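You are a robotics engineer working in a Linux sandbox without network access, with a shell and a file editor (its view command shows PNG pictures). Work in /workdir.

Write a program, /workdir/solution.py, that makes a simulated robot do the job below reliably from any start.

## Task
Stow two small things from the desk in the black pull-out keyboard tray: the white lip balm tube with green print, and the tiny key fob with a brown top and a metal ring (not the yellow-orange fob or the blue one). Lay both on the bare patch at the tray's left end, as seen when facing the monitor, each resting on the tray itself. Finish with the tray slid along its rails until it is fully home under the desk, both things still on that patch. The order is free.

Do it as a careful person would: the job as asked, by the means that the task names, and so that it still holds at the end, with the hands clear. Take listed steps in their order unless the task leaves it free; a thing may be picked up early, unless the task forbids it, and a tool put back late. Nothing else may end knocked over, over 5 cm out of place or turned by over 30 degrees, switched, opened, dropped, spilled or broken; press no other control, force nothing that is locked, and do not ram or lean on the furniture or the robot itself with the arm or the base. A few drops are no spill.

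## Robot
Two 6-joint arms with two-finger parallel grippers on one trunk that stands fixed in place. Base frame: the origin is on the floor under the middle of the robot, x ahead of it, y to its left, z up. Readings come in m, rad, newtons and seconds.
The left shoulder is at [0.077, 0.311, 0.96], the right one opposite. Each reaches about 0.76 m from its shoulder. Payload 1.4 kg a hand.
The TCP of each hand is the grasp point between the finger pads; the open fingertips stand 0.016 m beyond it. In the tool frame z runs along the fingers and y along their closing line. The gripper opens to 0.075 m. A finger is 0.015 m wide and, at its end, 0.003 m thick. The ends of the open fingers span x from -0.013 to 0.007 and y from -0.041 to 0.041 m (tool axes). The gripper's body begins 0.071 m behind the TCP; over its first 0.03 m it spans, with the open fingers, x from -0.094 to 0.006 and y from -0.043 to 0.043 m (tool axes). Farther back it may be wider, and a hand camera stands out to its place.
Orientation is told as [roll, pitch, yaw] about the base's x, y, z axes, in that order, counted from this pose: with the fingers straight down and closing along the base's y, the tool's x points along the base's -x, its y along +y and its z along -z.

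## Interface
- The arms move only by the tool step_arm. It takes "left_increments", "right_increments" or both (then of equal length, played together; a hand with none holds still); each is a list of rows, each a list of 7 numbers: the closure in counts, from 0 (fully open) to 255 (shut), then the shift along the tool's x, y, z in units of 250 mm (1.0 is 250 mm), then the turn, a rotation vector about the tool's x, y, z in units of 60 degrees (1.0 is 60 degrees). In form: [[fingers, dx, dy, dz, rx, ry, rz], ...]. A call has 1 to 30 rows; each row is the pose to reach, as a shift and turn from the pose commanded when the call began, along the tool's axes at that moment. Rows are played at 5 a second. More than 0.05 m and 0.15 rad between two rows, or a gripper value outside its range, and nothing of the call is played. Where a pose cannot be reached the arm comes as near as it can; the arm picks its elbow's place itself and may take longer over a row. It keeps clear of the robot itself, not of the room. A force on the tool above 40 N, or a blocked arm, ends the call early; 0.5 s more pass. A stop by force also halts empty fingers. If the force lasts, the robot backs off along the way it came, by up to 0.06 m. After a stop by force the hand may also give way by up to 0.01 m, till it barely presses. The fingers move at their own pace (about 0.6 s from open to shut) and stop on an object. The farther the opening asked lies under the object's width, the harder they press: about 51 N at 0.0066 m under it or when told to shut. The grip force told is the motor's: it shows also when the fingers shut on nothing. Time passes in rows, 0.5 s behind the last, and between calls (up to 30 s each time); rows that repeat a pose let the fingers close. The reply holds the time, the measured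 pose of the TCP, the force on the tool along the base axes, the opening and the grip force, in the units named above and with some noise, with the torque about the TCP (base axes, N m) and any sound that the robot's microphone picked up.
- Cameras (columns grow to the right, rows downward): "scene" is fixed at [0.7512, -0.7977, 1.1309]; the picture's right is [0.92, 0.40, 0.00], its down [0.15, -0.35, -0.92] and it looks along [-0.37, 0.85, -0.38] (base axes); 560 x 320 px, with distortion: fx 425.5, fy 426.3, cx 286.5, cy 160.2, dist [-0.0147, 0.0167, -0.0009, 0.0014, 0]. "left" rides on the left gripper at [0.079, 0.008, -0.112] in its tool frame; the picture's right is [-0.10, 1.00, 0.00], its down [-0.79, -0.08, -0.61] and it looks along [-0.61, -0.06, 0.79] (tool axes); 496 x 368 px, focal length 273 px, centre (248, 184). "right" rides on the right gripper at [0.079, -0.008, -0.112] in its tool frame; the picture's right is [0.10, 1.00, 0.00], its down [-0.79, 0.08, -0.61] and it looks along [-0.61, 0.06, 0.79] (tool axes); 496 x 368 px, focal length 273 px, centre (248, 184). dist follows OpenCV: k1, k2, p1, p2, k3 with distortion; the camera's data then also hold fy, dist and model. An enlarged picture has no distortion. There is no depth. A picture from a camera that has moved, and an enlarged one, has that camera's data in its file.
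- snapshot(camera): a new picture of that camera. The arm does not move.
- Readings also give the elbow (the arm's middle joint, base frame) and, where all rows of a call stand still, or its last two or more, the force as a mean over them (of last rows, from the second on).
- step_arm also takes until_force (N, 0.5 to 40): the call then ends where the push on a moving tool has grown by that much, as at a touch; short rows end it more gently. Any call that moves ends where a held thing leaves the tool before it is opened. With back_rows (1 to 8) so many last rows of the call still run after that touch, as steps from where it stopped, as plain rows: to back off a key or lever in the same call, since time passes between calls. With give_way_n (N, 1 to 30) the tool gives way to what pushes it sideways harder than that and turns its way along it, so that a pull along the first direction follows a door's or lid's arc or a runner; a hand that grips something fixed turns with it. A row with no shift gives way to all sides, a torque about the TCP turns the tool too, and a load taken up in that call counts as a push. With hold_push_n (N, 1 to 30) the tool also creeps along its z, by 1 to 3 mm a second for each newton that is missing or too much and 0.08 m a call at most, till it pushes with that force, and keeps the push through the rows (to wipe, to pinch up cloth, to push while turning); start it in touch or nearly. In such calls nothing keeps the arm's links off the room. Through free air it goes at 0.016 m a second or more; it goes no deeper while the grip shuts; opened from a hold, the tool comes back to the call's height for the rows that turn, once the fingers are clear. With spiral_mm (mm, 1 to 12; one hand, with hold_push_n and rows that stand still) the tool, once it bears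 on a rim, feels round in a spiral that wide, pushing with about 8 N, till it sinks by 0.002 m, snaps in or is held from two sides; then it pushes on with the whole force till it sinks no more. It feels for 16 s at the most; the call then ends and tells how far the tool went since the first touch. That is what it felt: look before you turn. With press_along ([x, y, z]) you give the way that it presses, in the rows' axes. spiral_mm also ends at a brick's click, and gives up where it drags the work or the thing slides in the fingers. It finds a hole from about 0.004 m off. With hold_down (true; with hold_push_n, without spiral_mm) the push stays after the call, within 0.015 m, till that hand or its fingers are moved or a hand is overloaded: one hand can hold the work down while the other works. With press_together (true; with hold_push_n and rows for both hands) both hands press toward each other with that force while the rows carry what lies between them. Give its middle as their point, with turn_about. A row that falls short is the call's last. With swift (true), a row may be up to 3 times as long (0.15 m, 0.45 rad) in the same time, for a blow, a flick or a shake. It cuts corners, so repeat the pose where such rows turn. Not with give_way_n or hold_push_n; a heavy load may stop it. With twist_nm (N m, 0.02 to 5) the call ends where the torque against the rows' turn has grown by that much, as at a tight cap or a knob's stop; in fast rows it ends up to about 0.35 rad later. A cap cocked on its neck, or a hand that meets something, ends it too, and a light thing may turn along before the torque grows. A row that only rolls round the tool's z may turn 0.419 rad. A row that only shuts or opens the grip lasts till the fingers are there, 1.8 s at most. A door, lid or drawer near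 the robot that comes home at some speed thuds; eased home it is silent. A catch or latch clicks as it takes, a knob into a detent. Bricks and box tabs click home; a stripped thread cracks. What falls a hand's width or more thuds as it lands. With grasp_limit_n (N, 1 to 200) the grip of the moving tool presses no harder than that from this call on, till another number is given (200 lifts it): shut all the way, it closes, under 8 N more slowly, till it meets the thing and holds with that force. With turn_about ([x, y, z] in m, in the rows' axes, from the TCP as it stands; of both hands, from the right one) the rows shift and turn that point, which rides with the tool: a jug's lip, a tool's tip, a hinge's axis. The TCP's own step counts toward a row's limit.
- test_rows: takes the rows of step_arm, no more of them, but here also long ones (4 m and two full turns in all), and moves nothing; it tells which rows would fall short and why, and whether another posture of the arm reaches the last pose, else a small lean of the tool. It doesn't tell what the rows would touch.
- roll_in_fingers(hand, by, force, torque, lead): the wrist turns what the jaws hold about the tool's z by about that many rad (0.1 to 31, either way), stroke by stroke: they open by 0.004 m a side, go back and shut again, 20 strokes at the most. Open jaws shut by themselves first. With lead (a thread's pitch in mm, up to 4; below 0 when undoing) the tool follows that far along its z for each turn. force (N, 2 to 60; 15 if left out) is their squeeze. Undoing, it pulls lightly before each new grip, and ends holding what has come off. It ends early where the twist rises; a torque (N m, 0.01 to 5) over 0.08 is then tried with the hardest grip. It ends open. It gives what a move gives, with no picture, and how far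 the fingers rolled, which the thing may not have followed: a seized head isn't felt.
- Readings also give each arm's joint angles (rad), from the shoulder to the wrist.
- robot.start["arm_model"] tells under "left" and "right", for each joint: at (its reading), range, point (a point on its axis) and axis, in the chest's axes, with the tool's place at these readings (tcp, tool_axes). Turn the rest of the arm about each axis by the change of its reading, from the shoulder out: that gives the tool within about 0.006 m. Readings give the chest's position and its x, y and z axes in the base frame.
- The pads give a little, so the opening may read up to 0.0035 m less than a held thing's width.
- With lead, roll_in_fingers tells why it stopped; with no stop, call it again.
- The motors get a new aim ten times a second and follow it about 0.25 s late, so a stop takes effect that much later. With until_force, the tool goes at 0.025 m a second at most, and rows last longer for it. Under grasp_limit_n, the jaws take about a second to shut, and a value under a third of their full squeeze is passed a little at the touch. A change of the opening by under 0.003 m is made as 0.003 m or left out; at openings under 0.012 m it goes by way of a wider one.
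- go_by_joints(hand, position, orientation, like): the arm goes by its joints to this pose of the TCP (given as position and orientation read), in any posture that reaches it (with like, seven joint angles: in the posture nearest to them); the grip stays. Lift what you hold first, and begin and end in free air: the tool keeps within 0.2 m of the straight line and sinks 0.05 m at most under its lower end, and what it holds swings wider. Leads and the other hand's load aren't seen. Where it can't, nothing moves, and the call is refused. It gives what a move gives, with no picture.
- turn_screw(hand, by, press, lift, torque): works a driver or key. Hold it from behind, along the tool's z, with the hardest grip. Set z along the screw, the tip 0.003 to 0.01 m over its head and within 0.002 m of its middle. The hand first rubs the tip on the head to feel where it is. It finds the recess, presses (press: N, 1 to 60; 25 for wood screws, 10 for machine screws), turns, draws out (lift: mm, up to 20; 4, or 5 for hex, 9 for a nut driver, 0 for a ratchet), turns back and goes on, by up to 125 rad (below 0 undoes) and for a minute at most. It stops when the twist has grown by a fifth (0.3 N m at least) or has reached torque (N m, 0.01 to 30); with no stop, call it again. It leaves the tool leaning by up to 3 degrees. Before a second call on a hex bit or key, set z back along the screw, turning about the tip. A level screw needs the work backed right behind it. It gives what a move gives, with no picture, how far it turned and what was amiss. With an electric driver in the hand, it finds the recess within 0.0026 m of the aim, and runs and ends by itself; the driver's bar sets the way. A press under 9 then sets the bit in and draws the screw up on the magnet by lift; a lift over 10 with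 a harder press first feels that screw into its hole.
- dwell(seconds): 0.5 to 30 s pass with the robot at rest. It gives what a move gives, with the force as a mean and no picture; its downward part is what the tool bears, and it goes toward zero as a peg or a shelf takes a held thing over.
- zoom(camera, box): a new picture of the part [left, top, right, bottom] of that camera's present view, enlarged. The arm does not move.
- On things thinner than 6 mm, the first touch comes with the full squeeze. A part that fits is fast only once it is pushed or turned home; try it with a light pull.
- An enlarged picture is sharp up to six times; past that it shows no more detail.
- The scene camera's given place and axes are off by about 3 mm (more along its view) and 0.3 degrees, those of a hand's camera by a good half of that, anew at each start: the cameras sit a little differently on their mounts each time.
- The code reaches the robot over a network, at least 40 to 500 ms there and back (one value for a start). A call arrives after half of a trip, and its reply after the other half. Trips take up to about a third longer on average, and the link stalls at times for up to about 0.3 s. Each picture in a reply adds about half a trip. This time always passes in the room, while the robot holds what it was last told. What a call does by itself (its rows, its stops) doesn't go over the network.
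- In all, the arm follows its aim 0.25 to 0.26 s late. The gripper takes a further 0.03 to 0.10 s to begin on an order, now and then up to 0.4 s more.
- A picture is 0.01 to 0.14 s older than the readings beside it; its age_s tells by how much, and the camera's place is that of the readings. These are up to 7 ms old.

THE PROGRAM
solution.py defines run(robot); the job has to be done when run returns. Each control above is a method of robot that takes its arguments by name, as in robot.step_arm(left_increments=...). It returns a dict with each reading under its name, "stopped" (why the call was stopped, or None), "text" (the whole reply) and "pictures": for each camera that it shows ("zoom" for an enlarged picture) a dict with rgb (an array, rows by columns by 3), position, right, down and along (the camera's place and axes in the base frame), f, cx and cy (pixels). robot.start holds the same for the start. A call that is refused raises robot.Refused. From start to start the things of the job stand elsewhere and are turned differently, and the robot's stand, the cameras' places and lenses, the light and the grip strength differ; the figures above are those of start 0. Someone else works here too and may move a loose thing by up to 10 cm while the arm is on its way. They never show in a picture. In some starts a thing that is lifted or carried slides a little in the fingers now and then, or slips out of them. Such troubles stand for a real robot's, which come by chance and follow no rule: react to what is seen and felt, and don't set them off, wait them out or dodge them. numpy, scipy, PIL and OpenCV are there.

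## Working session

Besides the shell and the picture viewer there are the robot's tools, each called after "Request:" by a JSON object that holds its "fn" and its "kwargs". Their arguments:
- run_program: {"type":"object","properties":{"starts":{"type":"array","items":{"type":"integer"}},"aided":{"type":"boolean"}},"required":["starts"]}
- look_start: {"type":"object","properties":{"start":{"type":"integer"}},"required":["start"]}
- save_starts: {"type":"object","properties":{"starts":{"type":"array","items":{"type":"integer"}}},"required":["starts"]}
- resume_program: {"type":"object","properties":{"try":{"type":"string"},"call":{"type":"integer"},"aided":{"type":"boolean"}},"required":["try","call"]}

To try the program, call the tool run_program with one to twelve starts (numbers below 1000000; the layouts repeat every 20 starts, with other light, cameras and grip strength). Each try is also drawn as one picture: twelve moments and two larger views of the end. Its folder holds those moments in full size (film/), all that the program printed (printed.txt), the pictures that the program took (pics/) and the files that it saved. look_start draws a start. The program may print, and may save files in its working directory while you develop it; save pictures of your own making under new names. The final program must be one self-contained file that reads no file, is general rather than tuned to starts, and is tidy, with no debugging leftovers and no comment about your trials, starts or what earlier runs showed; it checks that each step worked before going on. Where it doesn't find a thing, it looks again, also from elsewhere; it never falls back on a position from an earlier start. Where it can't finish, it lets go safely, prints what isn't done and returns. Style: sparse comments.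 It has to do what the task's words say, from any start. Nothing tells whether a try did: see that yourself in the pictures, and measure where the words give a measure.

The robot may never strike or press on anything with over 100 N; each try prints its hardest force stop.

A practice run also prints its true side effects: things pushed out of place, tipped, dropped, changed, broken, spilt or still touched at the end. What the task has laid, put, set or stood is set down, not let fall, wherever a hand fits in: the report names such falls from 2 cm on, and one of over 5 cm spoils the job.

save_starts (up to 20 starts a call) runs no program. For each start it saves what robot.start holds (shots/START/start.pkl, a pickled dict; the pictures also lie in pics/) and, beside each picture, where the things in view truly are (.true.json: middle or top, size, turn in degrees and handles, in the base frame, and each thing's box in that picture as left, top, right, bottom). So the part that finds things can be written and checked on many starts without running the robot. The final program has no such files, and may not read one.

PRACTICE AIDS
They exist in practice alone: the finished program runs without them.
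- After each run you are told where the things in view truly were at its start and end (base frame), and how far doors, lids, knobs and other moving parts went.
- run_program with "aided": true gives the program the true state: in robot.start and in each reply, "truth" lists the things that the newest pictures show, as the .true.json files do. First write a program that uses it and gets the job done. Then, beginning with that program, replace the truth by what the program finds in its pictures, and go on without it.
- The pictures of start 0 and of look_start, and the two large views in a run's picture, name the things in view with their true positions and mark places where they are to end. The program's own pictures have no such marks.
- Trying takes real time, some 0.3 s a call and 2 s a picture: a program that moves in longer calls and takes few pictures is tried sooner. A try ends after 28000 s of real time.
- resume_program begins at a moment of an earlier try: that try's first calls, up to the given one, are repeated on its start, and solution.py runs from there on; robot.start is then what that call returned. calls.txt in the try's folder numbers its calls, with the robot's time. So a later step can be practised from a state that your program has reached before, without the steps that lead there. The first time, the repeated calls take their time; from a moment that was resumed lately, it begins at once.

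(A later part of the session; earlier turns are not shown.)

```bash
cd /workdir; sed -n 860,1300p solution.py
```

```text
        raise Trouble("the tray wasn't found")

    def spot(self, thing, view):
        surfaces = [(DESK_TOP, DESK_AREA), (self.tray_level, TRAY_AREA)]
        found = [thing.find(view, *surface, self.seen.get(thing)) for surface in surfaces]
        seen = max(filter(None, found), key=lambda seen: seen.score, default=None)
        if seen:
            self.seen[thing] = seen
        return seen

    def forget(self, thing):
        if thing in self.seen:
            self.lost[thing] = self.seen.pop(thing).middle

    def glance(self, thing):
        return self.spot(thing, self.left.look(self.seen[thing].middle)) or self.spot(thing, self.left.look())

    def search(self, thing):
        lookouts = [(place, 70, 15) for place in DESK_LOOKOUTS] + [(place, 90, 5) for place in TRAY_LOOKOUTS]
        if thing in self.lost:
            lookouts.sort(key=lambda lookout: np.linalg.norm(lookout[0] - self.lost[thing] - [-0.02, -0.08, 0.12]))
        lookouts += [(place, heading - 50, pitch) for place, heading, pitch in lookouts]
        views = (view for lookout in lookouts if self.reach_lookout(*lookout) for view in self.left.survey())
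        while thing not in self.seen:
            view = next(views, None)
            if view is None:
                raise Trouble(f"the {thing.name} wasn't found")
            for other in self.things:
                if other not in self.seen:
                    self.spot(other, view)
        return self.seen[thing]

    def check(self, thing):
        """Look where a thing that was just set down lies, and its neighbour."""
        view = self.left.look(self.seen[thing].middle)
        for other in self.laid[:-1]:
            self.spot(other, view)
        if not self.spot(thing, view):
            self.forget(thing)
            self.search(thing)

    def undisturbed(self):
        """Whether the things, seen from aside, still lie to each other as they did from close by."""
        view = self.left.look(np.array([0.0, -0.01, TRAY_TOP]))
        found = [thing.find(view, TRAY_TOP, TRAY_AREA, self.seen[thing]) for thing in self.things]
        if not all(found):
            return False
        first, second = (now.xy - self.seen[thing].xy for thing, now in zip(self.things, found))
        return np.linalg.norm(first - second) < 0.013

    # ------------------------------------------------------------ picking up

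    def plan_grasp(self, thing, seen):
        flips, slews, pitches, rolls = combinations([0, 180], thing.SLEWS, np.arange(-8, 45, 4), np.arange(-20, 21, 5))
        headings = np.degrees(seen.angle) + flips + slews
        rotations = tool(headings, pitches, rolls)
        fingers = finger_marks(seen.middle, rotations, AJAR)
        crowding = np.maximum(0.008 - gaps(fingers, self.neighbour(thing, seen.in_tray)), 0)
        turning = np.linalg.norm(rotvec(rotations @ self.left.pose[1].T), axis=1)
        grazing = 0.1 * np.maximum(pitches - 24, 0) ** 2  # a low camera judges distance badly
        cost = (0.5 * np.abs(pitches - thing.PITCH) + grazing + 0.8 * np.abs(rolls) + 0.05 * rolls ** 2
                + 0.7 * np.abs(slews) + 3 * turning + 3 * np.abs(wrap(np.radians(headings - 55))) + 1000 * crowding)
        return self.left.choose(seen.middle, rotations, cost, [LOW_HOVER, (0.05, 0.0)])

    def hover(self, thing, seen):
        """Bring the fingers just over the thing, looking anew at each stage. Returns where it lies."""
        stage = HIGH_HOVER
        for looks in range(7):
            grasp = self.plan_grasp(thing, seen)
            pose = grasp and (drawn(grasp, *stage) if stage is LOW_HOVER else self.left.near(*drawn(grasp, *stage)))
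            if not pose or not self.left.travel(pose):
                return None
            before, seen = seen, self.glance(thing)
            if not seen:
                return None
            moved = np.linalg.norm(seen.xy - before.xy)
            steady = abs(wrap(seen.angle - before.angle, np.pi)) < 0.3
            if stage is LOW_HOVER and moved < 0.02 and (steady or looks > 4):
                return seen
            stage = LOW_HOVER if moved < 0.05 else HIGH_HOVER
        return None

    def straddle(self, thing, seen):
        """Set the fingertips down on either side of the thing. Returns where it lies."""
        arm = self.left
        grasp = self.plan_grasp(thing, seen)
        if not grasp or not arm.move(drawn(grasp, 0.032)):
            return None
        position, rot = drawn(grasp, 0.022)
        for slack in thing.SLACK + np.array([0.0, 0.0005, 0.002, 0.004]):
            level = arm.settle((position, rot)) and arm.touch_down(seen.level - 0.012)
            if not level:
                return None
            pinch = arm.pose[0]
            found = thing.find(arm.look(pinch), level, pinch[[0, 0, 1, 1]] + [-0.06, 0.06, -0.06, 0.06], seen)
            if not found:  # too dark under the hand, or gone: the grip will tell
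                return seen
            seen = self.seen[thing] = found
            along, across, _ = np.abs((seen.middle - pinch) @ spin(bearing(rot)))
            if along < slack and across < 0.006:
                return seen
            if across > 0.015:
                return None
            position = np.append(seen.xy, pinch[2] + 0.011)
            arm.lift(0.025)
        return None

    def grips(self):
        return 0.009 < self.left.width < 0.023

    def pick(self, thing):
        """Returns the thing's axes and footprint as held, in the tool's frame, or None."""
        arm = self.left
        if arm.opening != AJAR:
            arm.set_opening(AJAR)
        seen = self.hover(thing, self.search(thing))
        seen = seen and self.straddle(thing, seen)
        if not seen:
            return None
        if abs(arm.pose[1][2, 1]) > 0.15:  # a tilted hand gets lower once its fingers are nearly shut
            arm.set_opening(SNUG)
            arm.touch_down(seen.level - 0.012)
        pinch, rot = arm.pose
        axes = spin(seen.angle + wrap(bearing(rot) - seen.angle, np.pi / 2))  # the jaws turn it square
        self.laid = [other for other in self.laid if other is not thing]
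        arm.set_opening(SHUT, grasp_limit_n=GRIP_FORCE)
        self.holding = self.grips()
        foot = seen.lie.point(thing.FOOT) + [(seen.middle - pinch) @ axes[:, 0], 0.0, -PINCH_HEIGHT]
        return (rot.T @ axes, foot @ axes.T @ rot) if self.holding else None

    # ------------------------------------------------------------ setting down

    def plan_place(self, thing, held_axes, held_foot):
        headings, pitches, rolls, spots = combinations(
            np.arange(-30, 121, 10), np.arange(0, 49, 4), np.arange(-12, 29, 4), np.arange(len(thing.SPOTS)))
        rotations = tool(headings, pitches, rolls)
        foot = held_foot @ rotations.transpose(0, 2, 1)
        dip = -PINCH_HEIGHT - foot[..., 2].min(1)  # what hangs lower than the fingertips would touch first
        middles = (foot.min(1) + foot.max(1))[:, :2] / 2
        positions = np.column_stack([thing.SPOTS[spots] - middles, np.full(len(foot), TRAY_TOP + PINCH_HEIGHT)])
        foot = foot + positions[:, None]
        there = self.neighbour(thing, True)
        to_come = [Sighting(*t.SPOTS[0], np.pi / 2, TRAY_TOP).place(t.FOOT) for t in self.unstowed() if t is not thing]
        fingers = finger_marks(positions, rotations, PARTED)
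        gap = np.minimum(gaps(foot, np.vstack([there] + to_come)), gaps(fingers, there) + 0.002)
        margin = patch_margin(foot)
        depth = np.maximum(positions[:, 1] + 0.035, 0)  # near the desk's edge it would be hard to get at again
        cost = (thing.awkwardness(rotations @ held_axes) + 0.4 * np.abs(rolls) + 400 * depth + 1000 * np.maximum(dip, 0)
                + 900 * np.maximum(0.019 - gap, 0) + 600 * np.maximum(0.02 - margin, 0)
                + 4000 * np.maximum(0.012 - np.minimum(gap, margin), 0))
        return self.left.choose(positions, rotations, cost, [(up, 0.0) for up in (0.05, 0.08, 0.11, 0.17)])

    def carry(self, place):
        """Stay low over the desk, and never over the floor beside the tray."""
        arm = self.left
        position, rot = arm.pose
        if position[2] > HALFWAY:
            if not (arm.lift(CARRY_HEIGHT - position[2]) and self.grips()):
                return False
            edge = arm.near((-0.015, DESK_FRONT + 0.03, CARRY_HEIGHT + 0.012), place[1])
            above = np.append(place[0][:2], CARRY_HEIGHT), place[1]
            if not (edge and arm.travel(edge, LOW_OVER_DESK) and arm.move(above)):
                return False
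        elif not (arm.lift(0.04) and self.grips() and arm.travel(drawn(place, 0.06), LOW_OVER_TRAY)):
            return False
        return arm.move(drawn(place, 0.045)) and arm.settle(drawn(place, 0.034), 0.003) and self.grips()

    def let_go(self):
        """Set down what is held, part the fingers slowly and lift them straight up."""
        arm = self.left
        position, rot = arm.pose
        if self.holding and self.grips():
            level = DESK_TOP if position[1] > DESK_FRONT and position[2] > HALFWAY else TRAY_TOP
            arm.move((np.append(position[:2], min(position[2], level + 0.04)), rot), 0.06)
            arm.touch_down(level - 0.012)
        self.holding = False
        if arm.opening < PARTED:
            arm.set_opening(PARTED, rows=6)
        arm.lift(0.045)

    def stow(self, thing):
        if self.failures[thing] >= 7:
            raise Trouble(f"too many tries at the {thing.name}")
        held = self.pick(thing)
        place = held and self.plan_place(thing, *held)
        level = place and self.carry(place) and self.left.touch_down(TRAY_TOP - 0.012, held[1])
        if level and self.grips():
            self.holding = False
            self.let_go()
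            self.seen[thing] = Sighting(*place[0][:2], bearing(place[1] @ held[0]), level, lie=self.seen[thing].lie)
            self.tray_level = level
            self.laid.append(thing)
            self.check(thing)
        else:
            thing.upset = True
            self.forget(thing)
            if held:
                self.lost[thing] = self.left.pose[0]
            self.let_go()
            self.search(thing)
        self.failures[thing] += thing in self.unstowed()

    # ------------------------------------------------------------ the tray

    def plan_push(self):
        """The pose of the shut fingers for each y and z on the way; they level out to pass under the desk."""
        def pose(x, first, last, y, z):
            share = np.clip((y - TRAY_FRONT) / (TRAY_TRAVEL - 0.02), 0, 1)
            return np.stack(np.broadcast_arrays(x, y, z), -1), tool(90, first + share * (last - first))

        options = combinations(np.arange(0.02, 0.21, 0.02), np.arange(40, 65, 4), np.arange(69, 88, 3))
        fixed = np.vstack([DESK, CLUTTER])
        for spare in (0.02, 0.0, -0.015):
            ys = np.linspace(TRAY_FRONT - 0.05, TRAY_FRONT + TRAY_TRAVEL + spare, 8)
            room = np.min([self.right.clearance(*pose(*options, y, TRAY_TOP), stretch=True, room=fixed) for y in ys], 0)
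            best = np.argmax(np.minimum(room, 0.035) - 0.02 * np.abs(options[0] - 0.08) + 1e-4 * options[1])
            if room[best] > 0.008:
                return lambda y, z: pose(*(values[best] for values in options), y, z)
        raise Trouble("the tray is out of reach")

    def feel_tray(self):
        """The height at which to push the tray's thin front edge, felt from above beside the keyboard."""
        arm = self.right
        spot = arm.near((0.025, TRAY_FRONT + 0.02, TRAY_TOP + 0.045), tool(90, 45))
        if not (spot and arm.travel(drawn(spot, 0.06), BEFORE_TRAY) and arm.move(spot) and arm.settle(spot, 0.003)):
            raise Trouble("the right hand didn't get to the tray")
        level = arm.touch_down(TRAY_TOP - 0.012) or TRAY_TOP
        arm.lift(0.02)
        return level - 0.005

    def push(self, pose, height):
        """Push on till the tray stands at its stop. False if the fingers slide off its edge, or it sticks."""
        arm, step, still, touching = self.right, 0.006, 0, False
        for _ in range(100):
            aimed, before = arm.aim[0], arm.pose[0]
            # The soft arm gives way downward under the push: aim higher by a share of its lag.
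            rise = np.interp(aimed[1] - before[1], [0.0, 0.025, 0.125], [0.0, 0.017, 0.045]) + height - before[2]
            goal = np.array([aimed[0], aimed[1] + step, height + rise]), pose(before[1] + step, height)[1]
            went = arm.move(goal, 1.3 * step)
            _, y, z = arm.pose[0]
            lag, force = arm.aim[0][1] - y, -arm.force[1]
            if went and abs(z - height) > 0.012 or lag > 0.11 or y > self.home + 0.05:
                return False
            if not touching and lag > 0.0075:
                touching, height = True, z - 0.003  # bearing down a little, the fingers push lengthwise, like a strut
            if self.doubt > 0.015 and lag > 0.009 and y < TRAY_FRONT + 0.03:
                self.home, self.doubt = y + TRAY_TRAVEL + 0.005, 0.015
            still = 0 if y - before[1] > 0.4 * step else still + 1
            under_way = not still and y > self.home - TRAY_TRAVEL + 0.012
            if under_way and force > np.median(self.drags[-7:]) - 5:
                self.drags.append(force)
            strain = np.linalg.norm(arm.force)
            at_stop = still and (force > np.median(self.drags[-7:]) + max(8.5 - 1.5 * still, 4) or strain > 30)
            short = self.home - self.doubt - y
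            if not went or strain > 37 or at_stop and short < 0:
                return short < 0
            step = 0.02 if under_way and short > 0.025 else 0.006 if short > 0.008 else 0.003
        return False

    def approach_tray(self):
        """Set the right hand's shut fingers before the tray's edge. Returns their way and their height."""
        arm = self.right
        arm.set_opening(SHUT, grasp_limit_n=GRIP_FORCE)
        height, pose = self.feel_tray(), self.plan_push()
        ready = pose(TRAY_FRONT - 0.035, height)
        if not (arm.move(drawn(ready, 0.04)) and arm.move(ready, 0.06) and arm.settle(ready)):
            raise Trouble("the right hand didn't get before the tray")
        return pose, height

    def close_tray(self, pose, height):
        arm = self.right
        for _ in range(8):
            self.tray_home = self.push(pose, height)
            _, y, z = arm.pose[0]
            height += 0.004 * np.sign(height - z) * (abs(height - z) > 0.008)
            ready = pose(y - 0.045, height)
            arm.move(pose(y - 0.045, z), 0.06)
            if self.tray_home or not (arm.move(ready, 0.06) and arm.settle(ready)):
                break
        arm.move(pose(min(y - 0.065, TRAY_FRONT + 0.07), height))
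        if not self.tray_home:
            raise Trouble("the tray didn't slide all the way")


def run(robot):
    job = Job(robot)
    try:
        job.do()
        print("Done: the key fob and the lip balm lie on the patch, and the tray is home.")
    except (Trouble, robot.Refused) as trouble:
        undone = [f"the {thing.name} isn't stowed" for thing in job.unstowed()] + ["the tray isn't home"]
        print(f"Not done ({trouble}): {', '.join(undone)}.")
        if job.holding:
            job.let_go()
```

Request:
{"fn": "run_program", "kwargs": {"starts": [820,821,822,823,824,825,826,827,828,829]}}

```text
start 820: the program ran to its end; ended at 235 s after 158 calls; force stops 0; side effects: none; picture: runs/029_start820/film.png
truly, at the start (base frame, m): lip balm middle [0.467, 0.099, 0.715], turned -45.0 degrees; keyboard tray top [0.487, -0.119, 0.568], turned -45.0 degrees; brown key fob middle [0.345, 0.227, 0.712], turned 57.0 degrees; keyboard tray middle [0.714, -0.284, 0.558], slid to 0.24 (shut 0.0, open 0.24); microphone boom wing knob middle [0.494, 0.462, 0.979], turned to 0.0 degrees (shut 0.0, open 90.0); microphone boom swivel middle [0.514, 0.441, 0.977], turned to -0.0 degrees (shut 0.0, open 60.0); microphone boom middle [0.542, 0.457, 1.003], turned to -0.0 degrees (shut 0.0, open 35.0); brown key fob's button middle [0.342, 0.243, 0.72], slid to -0.0 (shut 0.0, open 0.004); microphone stand middle [0.536, 0.456, 0.834], turned -45.0 degrees; lip balm cap middle [0.448, 0.079, 0.715], turned -45.0 degrees; microphone lead loop middle [0.626, 0.6, 0.995]; left ctrl key middle [0.497, -0.217, 0.593], slid to -0.0 (shut 0.0, open 0.004); left shift key middle [0.517, -0.211, 0.594], slid to -0.0 (shut 0.0, open 0.004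); system key middle [0.514, -0.234, 0.593], slid to -0.0 (shut 0.0, open 0.004); caps lock key middle [0.527, -0.194, 0.595], slid to -0.0 (shut 0.0, open 0.004); Tab key middle [0.539, -0.179, 0.597], slid to -0.0 (shut 0.0, open 0.004)
truly, at the end (base frame, m): lip balm middle [0.622, 0.047, 0.576], turned 125.0 degrees; brown key fob middle [0.639, -0.001, 0.573], turned 30.0 degrees; keyboard tray middle [0.883, -0.114, 0.558], slid to 0.0 (shut 0.0, open 0.24); left clamp knob middle [0.513, 0.021, 0.637], turned to 0.0 degrees (shut 0.0, open 90.0); left ctrl key middle [0.666, -0.048, 0.593], slid to -0.0 (shut 0.0, open 0.004); system key middle [0.683, -0.064, 0.593], slid to -0.0 (shut 0.0, open 0.004); left Alt key middle [0.7, -0.081, 0.593], slid to -0.0 (shut 0.0, open 0.004); lip balm cap middle [0.6, 0.032, 0.576], turned 125.0 degrees; left shift key middle [0.687, -0.041, 0.594], slid to -0.0 (shut 0.0, open 0.004); Z key middle [0.708, -0.063, 0.594], slid to -0.0 (shut 0.0, open 0.004); brown key fob's button middle [0.644, 0.013, 0.581], slid to -0.0 (shut 0.0, open 0.004); X key middle [0.722, -0.076, 0.594], slid to -0.0 (shut 0.0, open 0.004); space key middle [0.75, -0.132, 0.593], slid to -0.0 (shut 0.0, open 0.004); C key middle [0.735, -0.09, 0.594], slid to -0.0 (shut 0.0, open 0.004); caps lock key middle [0.697, -0.024, 0.595], slid to -0.0 (shut 0.0, open 0.004); A key middle [0.715, -0.043, 0.595], slid to -0.0 (shut 0.0, open 0.004)
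truly, parts that move: keyboard tray slides from 0 (shut) to 240 (open) mm: 240 at the start, -0 to 240 on the way, 0 at the end; microphone boom wing knob turns from 0 (shut) to 90 (open) degrees: 0 at the start, 0 to 0 on the way, 0 at the end; microphone boom swivel turns from 0 (shut) to 60 (open) degrees: -0 at the start, -0 to -0 on the way, -0 at the end; microphone boom turns from 0 (shut) to 35 (open) degrees: -0 at the start, -0 to -0 on the way, -0 at the end; brown key fob's button slides from 0 (shut) to 4 (open) mm: -0 at the start, -0 to -0 on the way, -0 at the end; left ctrl key slides from 0 (shut) to 4 (open) mm: -0 at the start, -0 to -0 on the way, -0 at the end; left shift key slides from 0 (shut) to 4 (open) mm: -0 at the start, -0 to -0 on the way, -0 at the end; system key slides from 0 (shut) to 4 (open) mm: -0 at the start, -0 to -0 on the way, -0 at the end
Done: the key fob and the lip balm lie on the patch, and the tray is home.

start 821: the program ran to its end; ended at 325 s after 171 calls; force stops 0; side effects: none; picture: runs/029_start821/film.png
truly, at the start (base frame, m): lip balm middle [0.467, 0.17, 0.715], turned -45.0 degrees; keyboard tray top [0.487, -0.048, 0.568], turned -45.0 degrees; brown key fob middle [0.418, 0.339, 0.712], turned -71.0 degrees; keyboard tray middle [0.714, -0.213, 0.558], slid to 0.24 (shut 0.0, open 0.24); microphone boom middle [0.541, 0.528, 1.003], turned to -0.0 degrees (shut 0.0, open 35.0); lip balm cap middle [0.448, 0.15, 0.715], turned -45.0 degrees; left clamp knob middle [0.513, 0.091, 0.637], turned to 0.0 degrees (shut 0.0, open 90.0); left ctrl key middle [0.497, -0.146, 0.593], slid to -0.0 (shut 0.0, open 0.004); microphone stand middle [0.536, 0.527, 0.834],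 turned -45.0 degrees; left shift key middle [0.517, -0.14, 0.594], slid to -0.0 (shut 0.0, open 0.004); caps lock key middle [0.527, -0.123, 0.595], slid to -0.0 (shut 0.0, open 0.004); system key middle [0.514, -0.163, 0.593], slid to -0.0 (shut 0.0, open 0.004); Tab key middle [0.539, -0.108, 0.597], slid to -0.0 (shut 0.0, open 0.004); tick key middle [0.549, -0.091, 0.598], slid to -0.0 (shut 0.0, open 0.004); A key middle [0.546, -0.141, 0.595], slid to -0.0 (shut 0.0, open 0.004); Z key middle [0.539, -0.162, 0.594], slid to -0.0 (shut 0.0, open 0.004)
truly, at the end (base frame, m): lip balm middle [0.617, 0.118, 0.576], turned -46.0 degrees; keyboard tray top [0.656, 0.122, 0.568], turned -45.0 degrees; brown key fob middle [0.65, 0.097, 0.573], turned -150.0 degrees; keyboard tray middle [0.883, -0.043, 0.558], slid to 0.0 (shut 0.0, open 0.24); left clamp knob middle [0.513, 0.091, 0.637], turned to 0.0 degrees (shut 0.0, open 90.0); left ctrl key middle [0.666, 0.023, 0.593], slid to -0.0 (shut 0.0, open 0.004); lip balm cap middle [0.598, 0.099, 0.576], turned -46.0 degrees; system key middle [0.683, 0.006, 0.593], slid to -0.0 (shut 0.0, open 0.004); left Alt key middle [0.7, -0.011, 0.593], slid to -0.0 (shut 0.0, open 0.004); left shift key middle [0.686, 0.03, 0.594], slid to -0.0 (shut 0.0, open 0.004); brown key fob's button middle [0.645, 0.082, 0.581], slid to -0.0 (shut 0.0, open 0.004); Z key middle [0.708, 0.008, 0.594], slid to -0.0 (shut 0.0, open 0.004); X key middle [0.721, -0.006, 0.594], slid to -0.0 (shut 0.0, open 0.004); caps lock key middle [0.696, 0.046, 0.595], slid to -0.0 (shut 0.0, open 0.004); C key middle [0.735, -0.019, 0.594], slid to -0.0 (shut 0.0, open 0.004); A key middle [0.715, 0.028, 0.595], slid to -0.0 (shut 0.0, open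 0.004)
truly, parts that move: keyboard tray slides from 0 (shut) to 240 (open) mm: 240 at the start, -0 to 240 on the way, 0 at the end; microphone boom turns from 0 (shut) to 35 (open) degrees: -0 at the start, -0 to -0 on the way, -0 at the end; left clamp knob turns from 0 (shut) to 90 (open) degrees: 0 at the start, 0 to 0 on the way, 0 at the end; left ctrl key slides from 0 (shut) to 4 (open) mm: -0 at the start, -0 to -0 on the way, -0 at the end; left shift key slides from 0 (shut) to 4 (open) mm: -0 at the start, -0 to -0 on the way, -0 at the end; caps lock key slides from 0 (shut) to 4 (open) mm: -0 at the start, -0 to -0 on the way, -0 at the end; system key slides from 0 (shut) to 4 (open) mm: -0 at the start, -0 to -0 on the way, -0 at the end; Tab key slides from 0 (shut) to 4 (open) mm: -0 at the start, -0 to -0 on the way, -0 at the end
Done: the key fob and the lip balm lie on the patch, and the tray is home.

start 822: the program ran to its end; ended at 252 s after 164 calls; force stops 0; side effects: none; picture: runs/029_start822/film.png
truly, at the start (base frame, m): lip balm middle [0.361, 0.134, 0.715], turned -45.0 degrees; keyboard tray top [0.381, -0.083, 0.568], turned -45.0 degrees; brown key fob middle [0.425, 0.23, 0.712], turned 76.0 degrees; keyboard tray middle [0.608, -0.249, 0.558], slid to 0.24 (shut 0.0, open 0.24); lip balm cap middle [0.342, 0.115, 0.715], turned -45.0 degrees; brown key fob's button middle [0.417, 0.244, 0.72], slid to -0.0 (shut 0.0, open 0.004); white remote's on button middle [0.503, 0.213, 0.723], slid to -0.0 (shut 0.0, open 0.001); white remote's cooler button middle [0.517, 0.199, 0.723], slid to -0.0 (shut 0.0, open 0.001); white remote's warmer button middle [0.523, 0.215, 0.723], slid to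 -0.0 (shut 0.0, open 0.001); white remote's mode button middle [0.537, 0.202, 0.723], slid to -0.0 (shut 0.0, open 0.001); white remote control middle [0.553, 0.196, 0.715], turned 72.0 degrees; caps lock key middle [0.421, -0.158, 0.595], slid to -0.0 (shut 0.0, open 0.004); Tab key middle [0.433, -0.143, 0.597], slid to -0.0 (shut 0.0, open 0.004); left shift key middle [0.411, -0.175, 0.594], slid to -0.0 (shut 0.0, open 0.004); left ctrl key middle [0.391, -0.182, 0.593], slid to -0.0 (shut 0.0, open 0.004); tick key middle [0.443, -0.127, 0.598], slid to -0.0 (shut 0.0, open 0.004)
truly, at the end (base frame, m): lip balm middle [0.511, 0.083, 0.576], turned -45.0 degrees; keyboard tray top [0.55, 0.086, 0.568], turned -45.0 degrees; brown key fob middle [0.529, 0.037, 0.573], turned 45.0 degrees; keyboard tray middle [0.777, -0.079, 0.558], slid to -0.0 (shut 0.0, open 0.24); space key middle [0.644, -0.097, 0.593], slid to -0.0 (shut 0.0, open 0.004); right Alt key middle [0.694, -0.147, 0.593], slid to -0.0 (shut 0.0, open 0.004); left Alt key middle [0.594, -0.046, 0.593], slid to -0.0 (shut 0.0, open 0.004); Fn key middle [0.711, -0.164, 0.593], slid to -0.0 (shut 0.0, open 0.004); B key middle [0.656, -0.082, 0.594], slid to -0.0 (shut 0.0, open 0.004); N key middle [0.669, -0.095, 0.594], slid to -0.0 (shut 0.0, open 0.004); V key middle [0.642, -0.068, 0.594], slid to -0.0 (shut 0.0, open 0.004); M key middle [0.682, -0.109, 0.594], slid to -0.0 (shut 0.0, open 0.004); system key middle [0.577, -0.029, 0.593], slid to -0.0 (shut 0.0, open 0.004); C key middle [0.629, -0.055, 0.594], slid to -0.0 (shut 0.0, open 0.004); comma key middle [0.696, -0.122, 0.594], slid to -0.0 (shut 0.0, open 0.004); menu key middle [0.727, -0.181, 0.593], slid to -0.0 (shut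 0.0, open 0.004)
truly, parts that move: keyboard tray slides from 0 (shut) to 240 (open) mm: 240 at the start, -0 to 240 on the way, -0 at the end; brown key fob's button slides from 0 (shut) to 4 (open) mm: -0 at the start, -0 to -0 on the way, -0 at the end; white remote's on button slides from 0 (shut) to 1 (open) mm: -0 at the start, -0 to -0 on the way, -0 at the end; white remote's cooler button slides from 0 (shut) to 1 (open) mm: -0 at the start, -0 to -0 on the way, -0 at the end; white remote's warmer button slides from 0 (shut) to 1 (open) mm: -0 at the start, -0 to -0 on the way, -0 at the end; white remote's mode button slides from 0 (shut) to 1 (open) mm: -0 at the start, -0 to -0 on the way, -0 at the end; caps lock key slides from 0 (shut) to 4 (open) mm: -0 at the start, -0 to -0 on the way, -0 at the end; Tab key slides from 0 (shut) to 4 (open) mm: -0 at the start, -0 to -0 on the way, -0 at the end
Done: the key fob and the lip balm lie on the patch, and the tray is home.

start 823: the program ran to its end; ended at 274 s after 181 calls; force stops 1, the hardest at 40 N; side effects: none; picture: runs/029_start823/film.png
truly, at the start (base frame, m): lip balm middle [0.467, 0.17, 0.715], turned -45.0 degrees; keyboard tray top [0.487, -0.048, 0.568], turned -45.0 degrees; brown key fob middle [0.42, 0.337, 0.712], turned -5.0 degrees; keyboard tray middle [0.714, -0.213, 0.558], slid to 0.24 (shut 0.0, open 0.24); lip balm cap middle [0.448, 0.15, 0.715], turned -45.0 degrees; brown key fob's button middle [0.433, 0.346, 0.72], slid to -0.0 (shut 0.0, open 0.004); left ctrl key middle [0.497, -0.146, 0.593], slid to -0.0 (shut 0.0, open 0.004); left shift key middle [0.517, -0.14, 0.594], slid to -0.0 (shut 0.0, open 0.004); system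 key middle [0.514, -0.163, 0.593], slid to -0.0 (shut 0.0, open 0.004); caps lock key middle [0.527, -0.123, 0.595], slid to -0.0 (shut 0.0, open 0.004); left clamp knob middle [0.513, 0.091, 0.637], turned to 0.0 degrees (shut 0.0, open 90.0); Tab key middle [0.539, -0.108, 0.597], slid to -0.0 (shut 0.0, open 0.004); tick key middle [0.549, -0.091, 0.598], slid to -0.0 (shut 0.0, open 0.004); left Alt key middle [0.53, -0.18, 0.593], slid to -0.0 (shut 0.0, open 0.004); Z key middle [0.539, -0.162, 0.594], slid to -0.0 (shut 0.0, open 0.004); A key middle [0.546, -0.141, 0.595], slid to -0.0 (shut 0.0, open 0.004)
truly, at the end (base frame, m): lip balm middle [0.614, 0.123, 0.576], turned -46.0 degrees; keyboard tray top [0.656, 0.122, 0.568], turned -45.0 degrees; brown key fob middle [0.647, 0.093, 0.573], turned -136.0 degrees; keyboard tray middle [0.883, -0.043, 0.558], slid to -0.0 (shut 0.0, open 0.24); left clamp knob middle [0.513, 0.091, 0.637], turned to 0.0 degrees (shut 0.0, open 90.0); left ctrl key middle [0.666, 0.023, 0.593], slid to -0.0 (shut 0.0, open 0.004); system key middle [0.683, 0.006, 0.593], slid to -0.0 (shut 0.0, open 0.004); left Alt key middle [0.7, -0.011, 0.593], slid to -0.0 (shut 0.0, open 0.004); lip balm cap middle [0.594, 0.105, 0.576], turned -46.0 degrees; left shift key middle [0.686, 0.03, 0.594], slid to -0.0 (shut 0.0, open 0.004); brown key fob's button middle [0.646, 0.078, 0.581], slid to -0.0 (shut 0.0, open 0.004); Z key middle [0.708, 0.008, 0.594], slid to -0.0 (shut 0.0, open 0.004); X key middle [0.721, -0.006, 0.594], slid to -0.0 (shut 0.0, open 0.004); caps lock key middle [0.696, 0.046, 0.595], slid to -0.0 (shut 0.0, open 0.004); C key middle [0.735, -0.019, 0.594], slid to -0.0 (shut 0.0, open 0.004); space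 key middle [0.75, -0.061, 0.593], slid to -0.0 (shut 0.0, open 0.004)
truly, parts that move: keyboard tray slides from 0 (shut) to 240 (open) mm: 240 at the start, -0 to 240 on the way, -0 at the end; brown key fob's button slides from 0 (shut) to 4 (open) mm: -0 at the start, -0 to -0 on the way, -0 at the end; left ctrl key slides from 0 (shut) to 4 (open) mm: -0 at the start, -0 to -0 on the way, -0 at the end; left shift key slides from 0 (shut) to 4 (open) mm: -0 at the start, -0 to -0 on the way, -0 at the end; system key slides from 0 (shut) to 4 (open) mm: -0 at the start, -0 to -0 on the way, -0 at the end; caps lock key slides from 0 (shut) to 4 (open) mm: -0 at the start, -0 to -0 on the way, -0 at the end; left clamp knob turns from 0 (shut) to 90 (open) degrees: 0 at the start, 0 to 0 on the way, 0 at the end; Tab key slides from 0 (shut) to 4 (open) mm: -0 at the start, -0 to -0 on the way, -0 at the end
Done: the key fob and the lip balm lie on the patch, and the tray is home.

start 824: the program ran to its end; ended at 226 s after 155 calls; force stops 1, the hardest at 40 N; side effects: none; picture: runs/029_start824/film.png
truly, at the start (base frame, m): lip balm middle [0.396, 0.099, 0.715], turned -45.0 degrees; keyboard tray top [0.416, -0.119, 0.568], turned -45.0 degrees; brown key fob middle [0.411, 0.245, 0.712], turned -58.0 degrees; keyboard tray middle [0.643, -0.284, 0.558], slid to 0.24 (shut 0.0, open 0.24); lip balm cap middle [0.378, 0.079, 0.715], turned -45.0 degrees; brown key fob's button middle [0.426, 0.24, 0.72], slid to -0.0 (shut 0.0, open 0.004); white remote's on button middle [0.538, 0.177, 0.723], slid to -0.0 (shut 0.0, open 0.001); white remote's cooler button middle [0.552, 0.163, 0.723], slid to -0.0 (shut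 0.0, open 0.001); white remote's warmer button middle [0.558, 0.18, 0.723], slid to -0.0 (shut 0.0, open 0.001); white remote's mode button middle [0.572, 0.166, 0.723], slid to -0.0 (shut 0.0, open 0.001); white remote control middle [0.588, 0.161, 0.715], turned 72.0 degrees; left clamp knob middle [0.442, 0.021, 0.637], turned to 0.0 degrees (shut 0.0, open 90.0); left ctrl key middle [0.426, -0.217, 0.593], slid to -0.0 (shut 0.0, open 0.004); left shift key middle [0.446, -0.211, 0.594], slid to -0.0 (shut 0.0, open 0.004); system key middle [0.443, -0.234, 0.593], slid to -0.0 (shut 0.0, open 0.004); caps lock key middle [0.456, -0.194, 0.595], slid to -0.0 (shut 0.0, open 0.004)
truly, at the end (base frame, m): lip balm middle [0.545, 0.059, 0.576], turned -49.0 degrees; brown key fob middle [0.575, 0.027, 0.573], turned -136.0 degrees; keyboard tray middle [0.813, -0.114, 0.558], slid to -0.0 (shut 0.0, open 0.24); left Alt key middle [0.629, -0.081, 0.593], slid to -0.0 (shut 0.0, open 0.004); space key middle [0.679, -0.132, 0.593], slid to -0.0 (shut 0.0, open 0.004); system key middle [0.612, -0.064, 0.593], slid to -0.0 (shut 0.0, open 0.004); left ctrl key middle [0.596, -0.048, 0.593], slid to -0.0 (shut 0.0, open 0.004); C key middle [0.664, -0.09, 0.594], slid to -0.0 (shut 0.0, open 0.004); X key middle [0.651, -0.076, 0.594], slid to -0.0 (shut 0.0, open 0.004); V key middle [0.678, -0.103, 0.594], slid to -0.0 (shut 0.0, open 0.004); Z key middle [0.638, -0.063, 0.594], slid to -0.0 (shut 0.0, open 0.004); B key middle [0.691, -0.117, 0.594], slid to -0.0 (shut 0.0, open 0.004); N key middle [0.704, -0.13, 0.594], slid to -0.0 (shut 0.0, open 0.004); right Alt key middle [0.729, -0.183, 0.593], slid to -0.0 (shut 0.0, open 0.004); left shift key middle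 [0.616, -0.041, 0.594], slid to -0.0 (shut 0.0, open 0.004); M key middle [0.718, -0.144, 0.594], slid to -0.0 (shut 0.0, open 0.004)
truly, parts that move: keyboard tray slides from 0 (shut) to 240 (open) mm: 240 at the start, -0 to 240 on the way, -0 at the end; brown key fob's button slides from 0 (shut) to 4 (open) mm: -0 at the start, -0 to -0 on the way, -0 at the end; white remote's on button slides from 0 (shut) to 1 (open) mm: -0 at the start, -0 to -0 on the way, -0 at the end; white remote's cooler button slides from 0 (shut) to 1 (open) mm: -0 at the start, -0 to -0 on the way, -0 at the end; white remote's warmer button slides from 0 (shut) to 1 (open) mm: -0 at the start, -0 to -0 on the way, -0 at the end; white remote's mode button slides from 0 (shut) to 1 (open) mm: -0 at the start, -0 to -0 on the way, -0 at the end; left clamp knob turns from 0 (shut) to 90 (open) degrees: 0 at the start, 0 to 0 on the way, 0 at the end; left ctrl key slides from 0 (shut) to 4 (open) mm: -0 at the start, -0 to -0 on the way, -0 at the end
Done: the key fob and the lip balm lie on the patch, and the tray is home.

start 825: the program ran to its end; ended at 217 s after 153 calls; force stops 1, the hardest at 40 N; side effects: none; picture: runs/029_start825/film.png
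truly, at the start (base frame, m): lip balm middle [0.467, 0.099, 0.715], turned -45.0 degrees; keyboard tray top [0.487, -0.118, 0.568], turned -45.0 degrees; brown key fob middle [0.429, 0.144, 0.712], turned -171.0 degrees; keyboard tray middle [0.714, -0.284, 0.558], slid to 0.24 (shut 0.0, open 0.24); brown key fob's button middle [0.419, 0.132, 0.72], slid to -0.0 (shut 0.0, open 0.004); lip balm cap middle [0.448, 0.08, 0.715], turned -45.0 degrees; left clamp knob middle [0.513, 0.021, 0.637], turned to 0.0 degrees (shut 0.0, open 90.0); white remote's on button middle [0.609, 0.178, 0.723], slid to -0.0 (shut 0.0, open 0.001); white remote's cooler button middle [0.623, 0.164, 0.723], slid to -0.0 (shut 0.0, open 0.001); white remote control middle [0.659, 0.161, 0.715], turned 72.0 degrees; microphone boom middle [0.541, 0.457, 1.003], turned to -0.0 degrees (shut 0.0, open 35.0); microphone stand middle [0.536, 0.456, 0.834], turned -45.0 degrees
truly, at the end (base frame, m): lip balm middle [0.623, 0.045, 0.576], turned -49.0 degrees; keyboard tray top [0.656, 0.051, 0.568], turned -45.0 degrees; brown key fob middle [0.644, 0.006, 0.573], turned -160.0 degrees; keyboard tray middle [0.883, -0.114, 0.558], slid to 0.0 (shut 0.0, open 0.24); left ctrl key middle [0.666, -0.047, 0.593], slid to -0.0 (shut 0.0, open 0.004); system key middle [0.683, -0.064, 0.593], slid to -0.0 (shut 0.0, open 0.004); left clamp knob middle [0.513, 0.021, 0.637], turned to 0.0 degrees (shut 0.0, open 90.0); left Alt key middle [0.7, -0.081, 0.593], slid to -0.0 (shut 0.0, open 0.004); brown key fob's button middle [0.637, -0.008, 0.581], slid to -0.0 (shut 0.0, open 0.004); left shift key middle [0.687, -0.041, 0.594], slid to -0.0 (shut 0.0, open 0.004); lip balm cap middle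 [0.603, 0.027, 0.576], turned -49.0 degrees; Z key middle [0.708, -0.063, 0.594], slid to -0.0 (shut 0.0, open 0.004); X key middle [0.722, -0.076, 0.594], slid to -0.0 (shut 0.0, open 0.004); space key middle [0.75, -0.132, 0.593], slid to -0.0 (shut 0.0, open 0.004); C key middle [0.735, -0.09, 0.594], slid to -0.0 (shut 0.0, open 0.004); V key middle [0.748, -0.103, 0.594], slid to -0.0 (shut 0.0, open 0.004)
truly, parts that move: keyboard tray slides from 0 (shut) to 240 (open) mm: 240 at the start, -0 to 240 on the way, 0 at the end; brown key fob's button slides from 0 (shut) to 4 (open) mm: -0 at the start, -0 to -0 on the way, -0 at the end; left clamp knob turns from 0 (shut) to 90 (open) degrees: 0 at the start, 0 to 0 on the way, 0 at the end; white remote's on button slides from 0 (shut) to 1 (open) mm: -0 at the start, -0 to -0 on the way, -0 at the end; white remote's cooler button slides from 0 (shut) to 1 (open) mm: -0 at the start, -0 to -0 on the way, -0 at the end; microphone boom turns from 0 (shut) to 35 (open) degrees: -0 at the start, -0 to -0 on the way, -0 at the end; left ctrl key slides from 0 (shut) to 4 (open) mm: -0 at the start, -0 to -0 on the way, -0 at the end; left shift key slides from 0 (shut) to 4 (open) mm: -0 at the start, -0 to -0 on the way, -0 at the end
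Done: the key fob and the lip balm lie on the patch, and the tray is home.

start 826: the program ran to its end; ended at 239 s after 152 calls; force stops 1, the hardest at 40 N; side effects: none; picture: runs/029_start826/film.png
truly, at the start (base frame, m): lip balm middle [0.432, 0.134, 0.715], turned -45.0 degrees; keyboard tray top [0.451, -0.083, 0.568], turned -45.0 degrees; brown key fob middle [0.392, 0.162, 0.712], turned 147.0 degrees; keyboard tray middle [0.678, -0.249, 0.558], slid to 0.24 (shut 0.0, open 0.24); brown key fob's button middle [0.377, 0.16, 0.72], slid to -0.0 (shut 0.0, open 0.004); lip balm cap middle [0.413, 0.115, 0.715], turned -45.0 degrees; left clamp knob middle [0.477, 0.056, 0.637], turned to 0.0 degrees (shut 0.0, open 90.0); white remote control middle [0.624, 0.196, 0.715], turned 72.0 degrees; microphone boom swivel middle [0.479, 0.477, 0.977], turned to -0.0 degrees (shut 0.0, open 60.0); microphone boom wing knob middle [0.459, 0.497, 0.979], turned to 0.0 degrees (shut 0.0, open 90.0); left ctrl key middle [0.461, -0.182, 0.593], slid to -0.0 (shut 0.0, open 0.004); left shift key middle [0.482, -0.175, 0.594], slid to -0.0 (shut 0.0, open 0.004); system key middle [0.478, -0.199, 0.593], slid to -0.0 (shut 0.0, open 0.004); caps lock key middle [0.492, -0.158, 0.595], slid to -0.0 (shut 0.0, open 0.004); microphone boom middle [0.506, 0.492, 1.003], turned to -0.0 degrees (shut 0.0, open 35.0); Tab key middle [0.504, -0.143, 0.597], slid to -0.0 (shut 0.0, open 0.004)
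truly, at the end (base frame, m): lip balm middle [0.582, 0.081, 0.576], turned -43.0 degrees; brown key fob middle [0.594, 0.043, 0.573], turned 40.0 degrees; keyboard tray middle [0.848, -0.079, 0.558], slid to -0.0 (shut 0.0, open 0.24); system key middle [0.648, -0.029, 0.593], slid to -0.0 (shut 0.0, open 0.004); left Alt key middle [0.664, -0.046, 0.593], slid to -0.0 (shut 0.0, open 0.004); left ctrl key middle [0.631, -0.012, 0.593], slid to -0.0 (shut 0.0, open 0.004); space key middle [0.715, -0.097, 0.593], slid to -0.0 (shut 0.0, open 0.004); Z key middle [0.673, -0.028, 0.594], slid to -0.0 (shut 0.0, open 0.004); left shift key middle [0.651, -0.006, 0.594], slid to -0.0 (shut 0.0, open 0.004); X key middle [0.686, -0.041, 0.594], slid to -0.0 (shut 0.0, open 0.004); C key middle [0.7, -0.055, 0.594], slid to -0.0 (shut 0.0, open 0.004); V key middle [0.713, -0.068, 0.594], slid to -0.0 (shut 0.0, open 0.004); left clamp knob middle [0.477, 0.056, 0.637], turned to 0.0 degrees (shut 0.0, open 90.0); B key middle [0.726, -0.082, 0.594], slid to -0.0 (shut 0.0, open 0.004); lip balm cap middle [0.564, 0.061, 0.576], turned -43.0 degrees; N key middle [0.74, -0.095, 0.594], slid to -0.0 (shut 0.0, open 0.004)
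truly, parts that move: keyboard tray slides from 0 (shut) to 240 (open) mm: 240 at the start, -0 to 240 on the way, -0 at the end; brown key fob's button slides from 0 (shut) to 4 (open) mm: -0 at the start, -0 to -0 on the way, -0 at the end; left clamp knob turns from 0 (shut) to 90 (open) degrees: 0 at the start, 0 to 0 on the way, 0 at the end; microphone boom swivel turns from 0 (shut) to 60 (open) degrees: -0 at the start, -0 to -0 on the way, -0 at the end; microphone boom wing knob turns from 0 (shut) to 90 (open) degrees: 0 at the start, 0 to 0 on the way, 0 at the end; left ctrl key slides from 0 (shut) to 4 (open) mm: -0 at the start, -0 to -0 on the way, -0 at the end; left shift key slides from 0 (shut) to 4 (open) mm: -0 at the start, -0 to -0 on the way, -0 at the end; system key slides from 0 (shut) to 4 (open) mm: -0 at the start, -0 to -0 on the way, -0 at the end
Done: the key fob and the lip balm lie on the patch, and the tray is home.

start 827: the program ran to its end; ended at 259 s after 171 calls; force stops 0; side effects: none; picture: runs/029_start827/film.png
truly, at the start (base frame, m): lip balm middle [0.467, 0.17, 0.715], turned -45.0 degrees; keyboard tray top [0.487, -0.048, 0.568], turned -45.0 degrees; brown key fob middle [0.499, 0.315, 0.712], turned -57.0 degrees; keyboard tray middle [0.714, -0.213, 0.558], slid to 0.24 (shut 0.0, open 0.24); microphone boom middle [0.541, 0.528, 1.003], turned to -0.0 degrees (shut 0.0, open 35.0); microphone stand middle [0.536, 0.527, 0.834], turned -45.0 degrees; lip balm cap middle [0.448, 0.15, 0.715], turned -45.0 degrees; brown key fob's button middle [0.515, 0.311, 0.72], slid to -0.0 (shut 0.0, open 0.004); microphone middle [0.695, 0.669, 1.02], turned to -0.0 degrees (shut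 0.0, open 30.0); left clamp knob middle [0.513, 0.091, 0.637], turned to 0.0 degrees (shut 0.0, open 90.0); left ctrl key middle [0.497, -0.146, 0.593], slid to -0.0 (shut 0.0, open 0.004)
truly, at the end (base frame, m): lip balm middle [0.619, 0.123, 0.576], turned -47.0 degrees; keyboard tray top [0.656, 0.122, 0.568], turned -45.0 degrees; brown key fob middle [0.639, 0.084, 0.573], turned -146.0 degrees; keyboard tray middle [0.883, -0.043, 0.558], slid to -0.0 (shut 0.0, open 0.24); left clamp knob middle [0.513, 0.091, 0.637], turned to 0.0 degrees (shut 0.0, open 90.0); left ctrl key middle [0.666, 0.023, 0.593], slid to -0.0 (shut 0.0, open 0.004); brown key fob's button middle [0.635, 0.069, 0.581], slid to -0.0 (shut 0.0, open 0.004); lip balm cap middle [0.6, 0.104, 0.576], turned -47.0 degrees; system key middle [0.683, 0.007, 0.593], slid to -0.0 (shut 0.0, open 0.004); left Alt key middle [0.7, -0.01, 0.593], slid to -0.0 (shut 0.0, open 0.004); left shift key middle [0.687, 0.03, 0.594], slid to -0.0 (shut 0.0, open 0.004); Z key middle [0.708, 0.008, 0.594], slid to -0.0 (shut 0.0, open 0.004); X key middle [0.722, -0.005, 0.594], slid to -0.0 (shut 0.0, open 0.004); caps lock key middle [0.697, 0.047, 0.595], slid to -0.0 (shut 0.0, open 0.004); C key middle [0.735, -0.019, 0.594], slid to -0.0 (shut 0.0, open 0.004); A key middle [0.715, 0.028, 0.595], slid to -0.0 (shut 0.0, open 0.004)
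truly, parts that move: keyboard tray slides from 0 (shut) to 240 (open) mm: 240 at the start, -0 to 240 on the way, -0 at the end; microphone boom turns from 0 (shut) to 35 (open) degrees: -0 at the start, -0 to -0 on the way, -0 at the end; brown key fob's button slides from 0 (shut) to 4 (open) mm: -0 at the start, -0 to -0 on the way, -0 at the end; microphone turns from 0 (shut) to 30 (open) degrees: -0 at the start, -0 to -0 on the way, -0 at the end; left clamp knob turns from 0 (shut) to 90 (open) degrees: 0 at the start, 0 to 0 on the way, 0 at the end; left ctrl key slides from 0 (shut) to 4 (open) mm: -0 at the start, -0 to -0 on the way, -0 at the end; left shift key slides from 0 (shut) to 4 (open) mm: -0 at the start, -0 to -0 on the way, -0 at the end; caps lock key slides from 0 (shut) to 4 (open) mm: -0 at the start, -0 to -0 on the way, -0 at the end
Done: the key fob and the lip balm lie on the patch, and the tray is home.

start 828: the program ran to its end; ended at 242 s after 140 calls; force stops 0; side effects: none; picture: runs/029_start828/film.png
truly, at the start (base frame, m): lip balm middle [0.396, 0.099, 0.715], turned -45.0 degrees; keyboard tray top [0.416, -0.119, 0.568], turned -45.0 degrees; brown key fob middle [0.331, 0.13, 0.712], turned 155.0 degrees; keyboard tray middle [0.643, -0.284, 0.558], slid to 0.24 (shut 0.0, open 0.24); brown key fob's button middle [0.316, 0.126, 0.72], slid to -0.0 (shut 0.0, open 0.004); lip balm cap middle [0.378, 0.079, 0.715], turned -45.0 degrees; white remote's on button middle [0.538, 0.177, 0.723], slid to -0.0 (shut 0.0, open 0.001); left clamp knob middle [0.442, 0.021, 0.637], turned to 0.0 degrees (shut 0.0, open 90.0); white remote's cooler button middle [0.552, 0.163, 0.723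], slid to -0.0 (shut 0.0, open 0.001); white remote's warmer button middle [0.558, 0.18, 0.723], slid to -0.0 (shut 0.0, open 0.001); white remote's mode button middle [0.572, 0.166, 0.723], slid to -0.0 (shut 0.0, open 0.001); white remote control middle [0.588, 0.161, 0.715], turned 72.0 degrees; microphone boom swivel middle [0.444, 0.441, 0.977], turned to -0.0 degrees (shut 0.0, open 60.0); escape key middle [0.496, -0.145, 0.6], slid to -0.0 (shut 0.0, open 0.004); tick key middle [0.478, -0.162, 0.598], slid to -0.0 (shut 0.0, open 0.004); left speaker grille middle [0.662, 0.323, 0.849], turned -44.0 degrees
truly, at the end (base frame, m): lip balm middle [0.549, 0.041, 0.576], turned -51.0 degrees; brown key fob middle [0.565, 0.0, 0.573], turned 24.0 degrees; keyboard tray middle [0.813, -0.114, 0.558], slid to 0.0 (shut 0.0, open 0.24); left Alt key middle [0.629, -0.081, 0.593], slid to -0.0 (shut 0.0, open 0.004); system key middle [0.612, -0.064, 0.593], slid to -0.0 (shut 0.0, open 0.004); space key middle [0.679, -0.132, 0.593], slid to -0.0 (shut 0.0, open 0.004); left ctrl key middle [0.596, -0.048, 0.593], slid to -0.0 (shut 0.0, open 0.004); X key middle [0.651, -0.076, 0.594], slid to -0.0 (shut 0.0, open 0.004); C key middle [0.664, -0.09, 0.594], slid to -0.0 (shut 0.0, open 0.004); Z key middle [0.638, -0.063, 0.594], slid to -0.0 (shut 0.0, open 0.004); V key middle [0.678, -0.103, 0.594], slid to -0.0 (shut 0.0, open 0.004); left shift key middle [0.616, -0.041, 0.594], slid to -0.0 (shut 0.0, open 0.004); right Alt key middle [0.729, -0.183, 0.593], slid to -0.0 (shut 0.0, open 0.004); D key middle [0.671, -0.07, 0.595], slid to -0.0 (shut 0.0, open 0.004); S key middle [0.658, -0.056, 0.595], slid to -0.0 (shut 0.0, open 0.004); F key middle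 [0.685, -0.083, 0.595], slid to -0.0 (shut 0.0, open 0.004)
truly, parts that move: keyboard tray slides from 0 (shut) to 240 (open) mm: 240 at the start, -0 to 240 on the way, 0 at the end; brown key fob's button slides from 0 (shut) to 4 (open) mm: -0 at the start, -0 to -0 on the way, -0 at the end; white remote's on button slides from 0 (shut) to 1 (open) mm: -0 at the start, -0 to -0 on the way, -0 at the end; left clamp knob turns from 0 (shut) to 90 (open) degrees: 0 at the start, 0 to 0 on the way, 0 at the end; white remote's cooler button slides from 0 (shut) to 1 (open) mm: -0 at the start, -0 to -0 on the way, -0 at the end; white remote's warmer button slides from 0 (shut) to 1 (open) mm: -0 at the start, -0 to -0 on the way, -0 at the end; white remote's mode button slides from 0 (shut) to 1 (open) mm: -0 at the start, -0 to -0 on the way, -0 at the end; microphone boom swivel turns from 0 (shut) to 60 (open) degrees: -0 at the start, -0 to -0 on the way, -0 at the end
Done: the key fob and the lip balm lie on the patch, and the tray is home.

start 829: the program ran to its end; ended at 249 s after 173 calls; force stops 1, the hardest at 40 N; side effects: keyboard was pushed out of place; picture: runs/029_start829/film.png
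truly, at the start (base frame, m): lip balm middle [0.432, 0.205, 0.715], turned -45.0 degrees; keyboard tray top [0.451, -0.012, 0.568], turned -45.0 degrees; brown key fob middle [0.391, 0.272, 0.712], turned -61.0 degrees; keyboard tray middle [0.678, -0.178, 0.558], slid to 0.24 (shut 0.0, open 0.24); brown key fob's button middle [0.406, 0.267, 0.72], slid to -0.0 (shut 0.0, open 0.004); lip balm cap middle [0.413, 0.186, 0.715], turned -45.0 degrees; left clamp knob middle [0.477, 0.127, 0.637], turned to 0.0 degrees (shut 0.0, open 90.0); left ctrl key middle [0.462, -0.111, 0.593], slid to -0.0 (shut 0.0, open 0.004); white remote control middle [0.624, 0.267, 0.715], turned 72.0 degrees; microphone boom middle [0.506, 0.563, 1.003], turned to -0.0 degrees (shut 0.0, open 35.0); left shift key middle [0.482, -0.104, 0.594], slid to -0.0 (shut 0.0, open 0.004); caps lock key middle [0.492, -0.088, 0.595], slid to -0.0 (shut 0.0, open 0.004); system key middle [0.478, -0.128, 0.593], slid to -0.0 (shut 0.0, open 0.004); Tab key middle [0.504, -0.072, 0.597], slid to -0.0 (shut 0.0, open 0.004); tick key middle [0.514, -0.056, 0.598], slid to -0.0 (shut 0.0, open 0.004); A key middle [0.51, -0.106, 0.595], slid to -0.0 (shut 0.0, open 0.004)
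truly, at the end (base frame, m): lip balm middle [0.46, 0.019, 0.576], turned -47.0 degrees; keyboard tray top [0.492, 0.028, 0.568], turned -45.0 degrees; brown key fob middle [0.48, -0.003, 0.573], turned -165.0 degrees; keyboard tray middle [0.718, -0.138, 0.558], slid to 0.1832 (shut 0.0, open 0.24); brown key fob's button middle [0.472, -0.017, 0.581], slid to -0.0 (shut 0.0, open 0.004); right Alt key middle [0.65, -0.138, 0.593], slid to -0.0 (shut 0.0, open 0.004); lip balm cap middle [0.44, 0.001, 0.576], turned -47.0 degrees; Fn key middle [0.659, -0.16, 0.593], slid to -0.0 (shut 0.0, open 0.004); space key middle [0.625, -0.071, 0.593], slid to -0.0 (shut 0.0, open 0.004); menu key middle [0.667, -0.183, 0.593], slid to -0.0 (shut 0.0, open 0.004); comma key middle [0.662, -0.116, 0.594], slid to -0.0 (shut 0.0, open 0.004); right ctrl key middle [0.675, -0.205, 0.593], slid to -0.0 (shut 0.0, open 0.004); full stop key middle [0.669, -0.134, 0.594], slid to -0.0 (shut 0.0, open 0.004); M key middle [0.656, -0.098, 0.594], slid to -0.0 (shut 0.0, open 0.004); slash key middle [0.676, -0.151, 0.594], slid to -0.0 (shut 0.0, open 0.004); N key middle [0.649, -0.08, 0.594], slid to -0.0 (shut 0.0, open 0.004)
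truly, parts that move: keyboard tray slides from 0 (shut) to 240 (open) mm: 240 at the start, 183.1 to 240 on the way, 183.2 at the end; brown key fob's button slides from 0 (shut) to 4 (open) mm: -0 at the start, -0 to -0 on the way, -0 at the end; left clamp knob turns from 0 (shut) to 90 (open) degrees: 0 at the start, 0 to 0 on the way, 0 at the end; left ctrl key slides from 0 (shut) to 4 (open) mm: -0 at the start, -0 to -0 on the way, -0 at the end; microphone boom turns from 0 (shut) to 35 (open) degrees: -0 at the start, -0 to -0 on the way, -0 at the end; left shift key slides from 0 (shut) to 4 (open) mm: -0 at the start, -0 to -0 on the way, -0 at the end; caps lock key slides from 0 (shut) to 4 (open) mm: -0 at the start, -0 to -0 on the way, -0 at the end; system key slides from 0 (shut) to 4 (open) mm: -0 at the start, -0 to -0 on the way, -0 at the end
Done: the key fob and the lip balm lie on the patch, and the tray is home.
```

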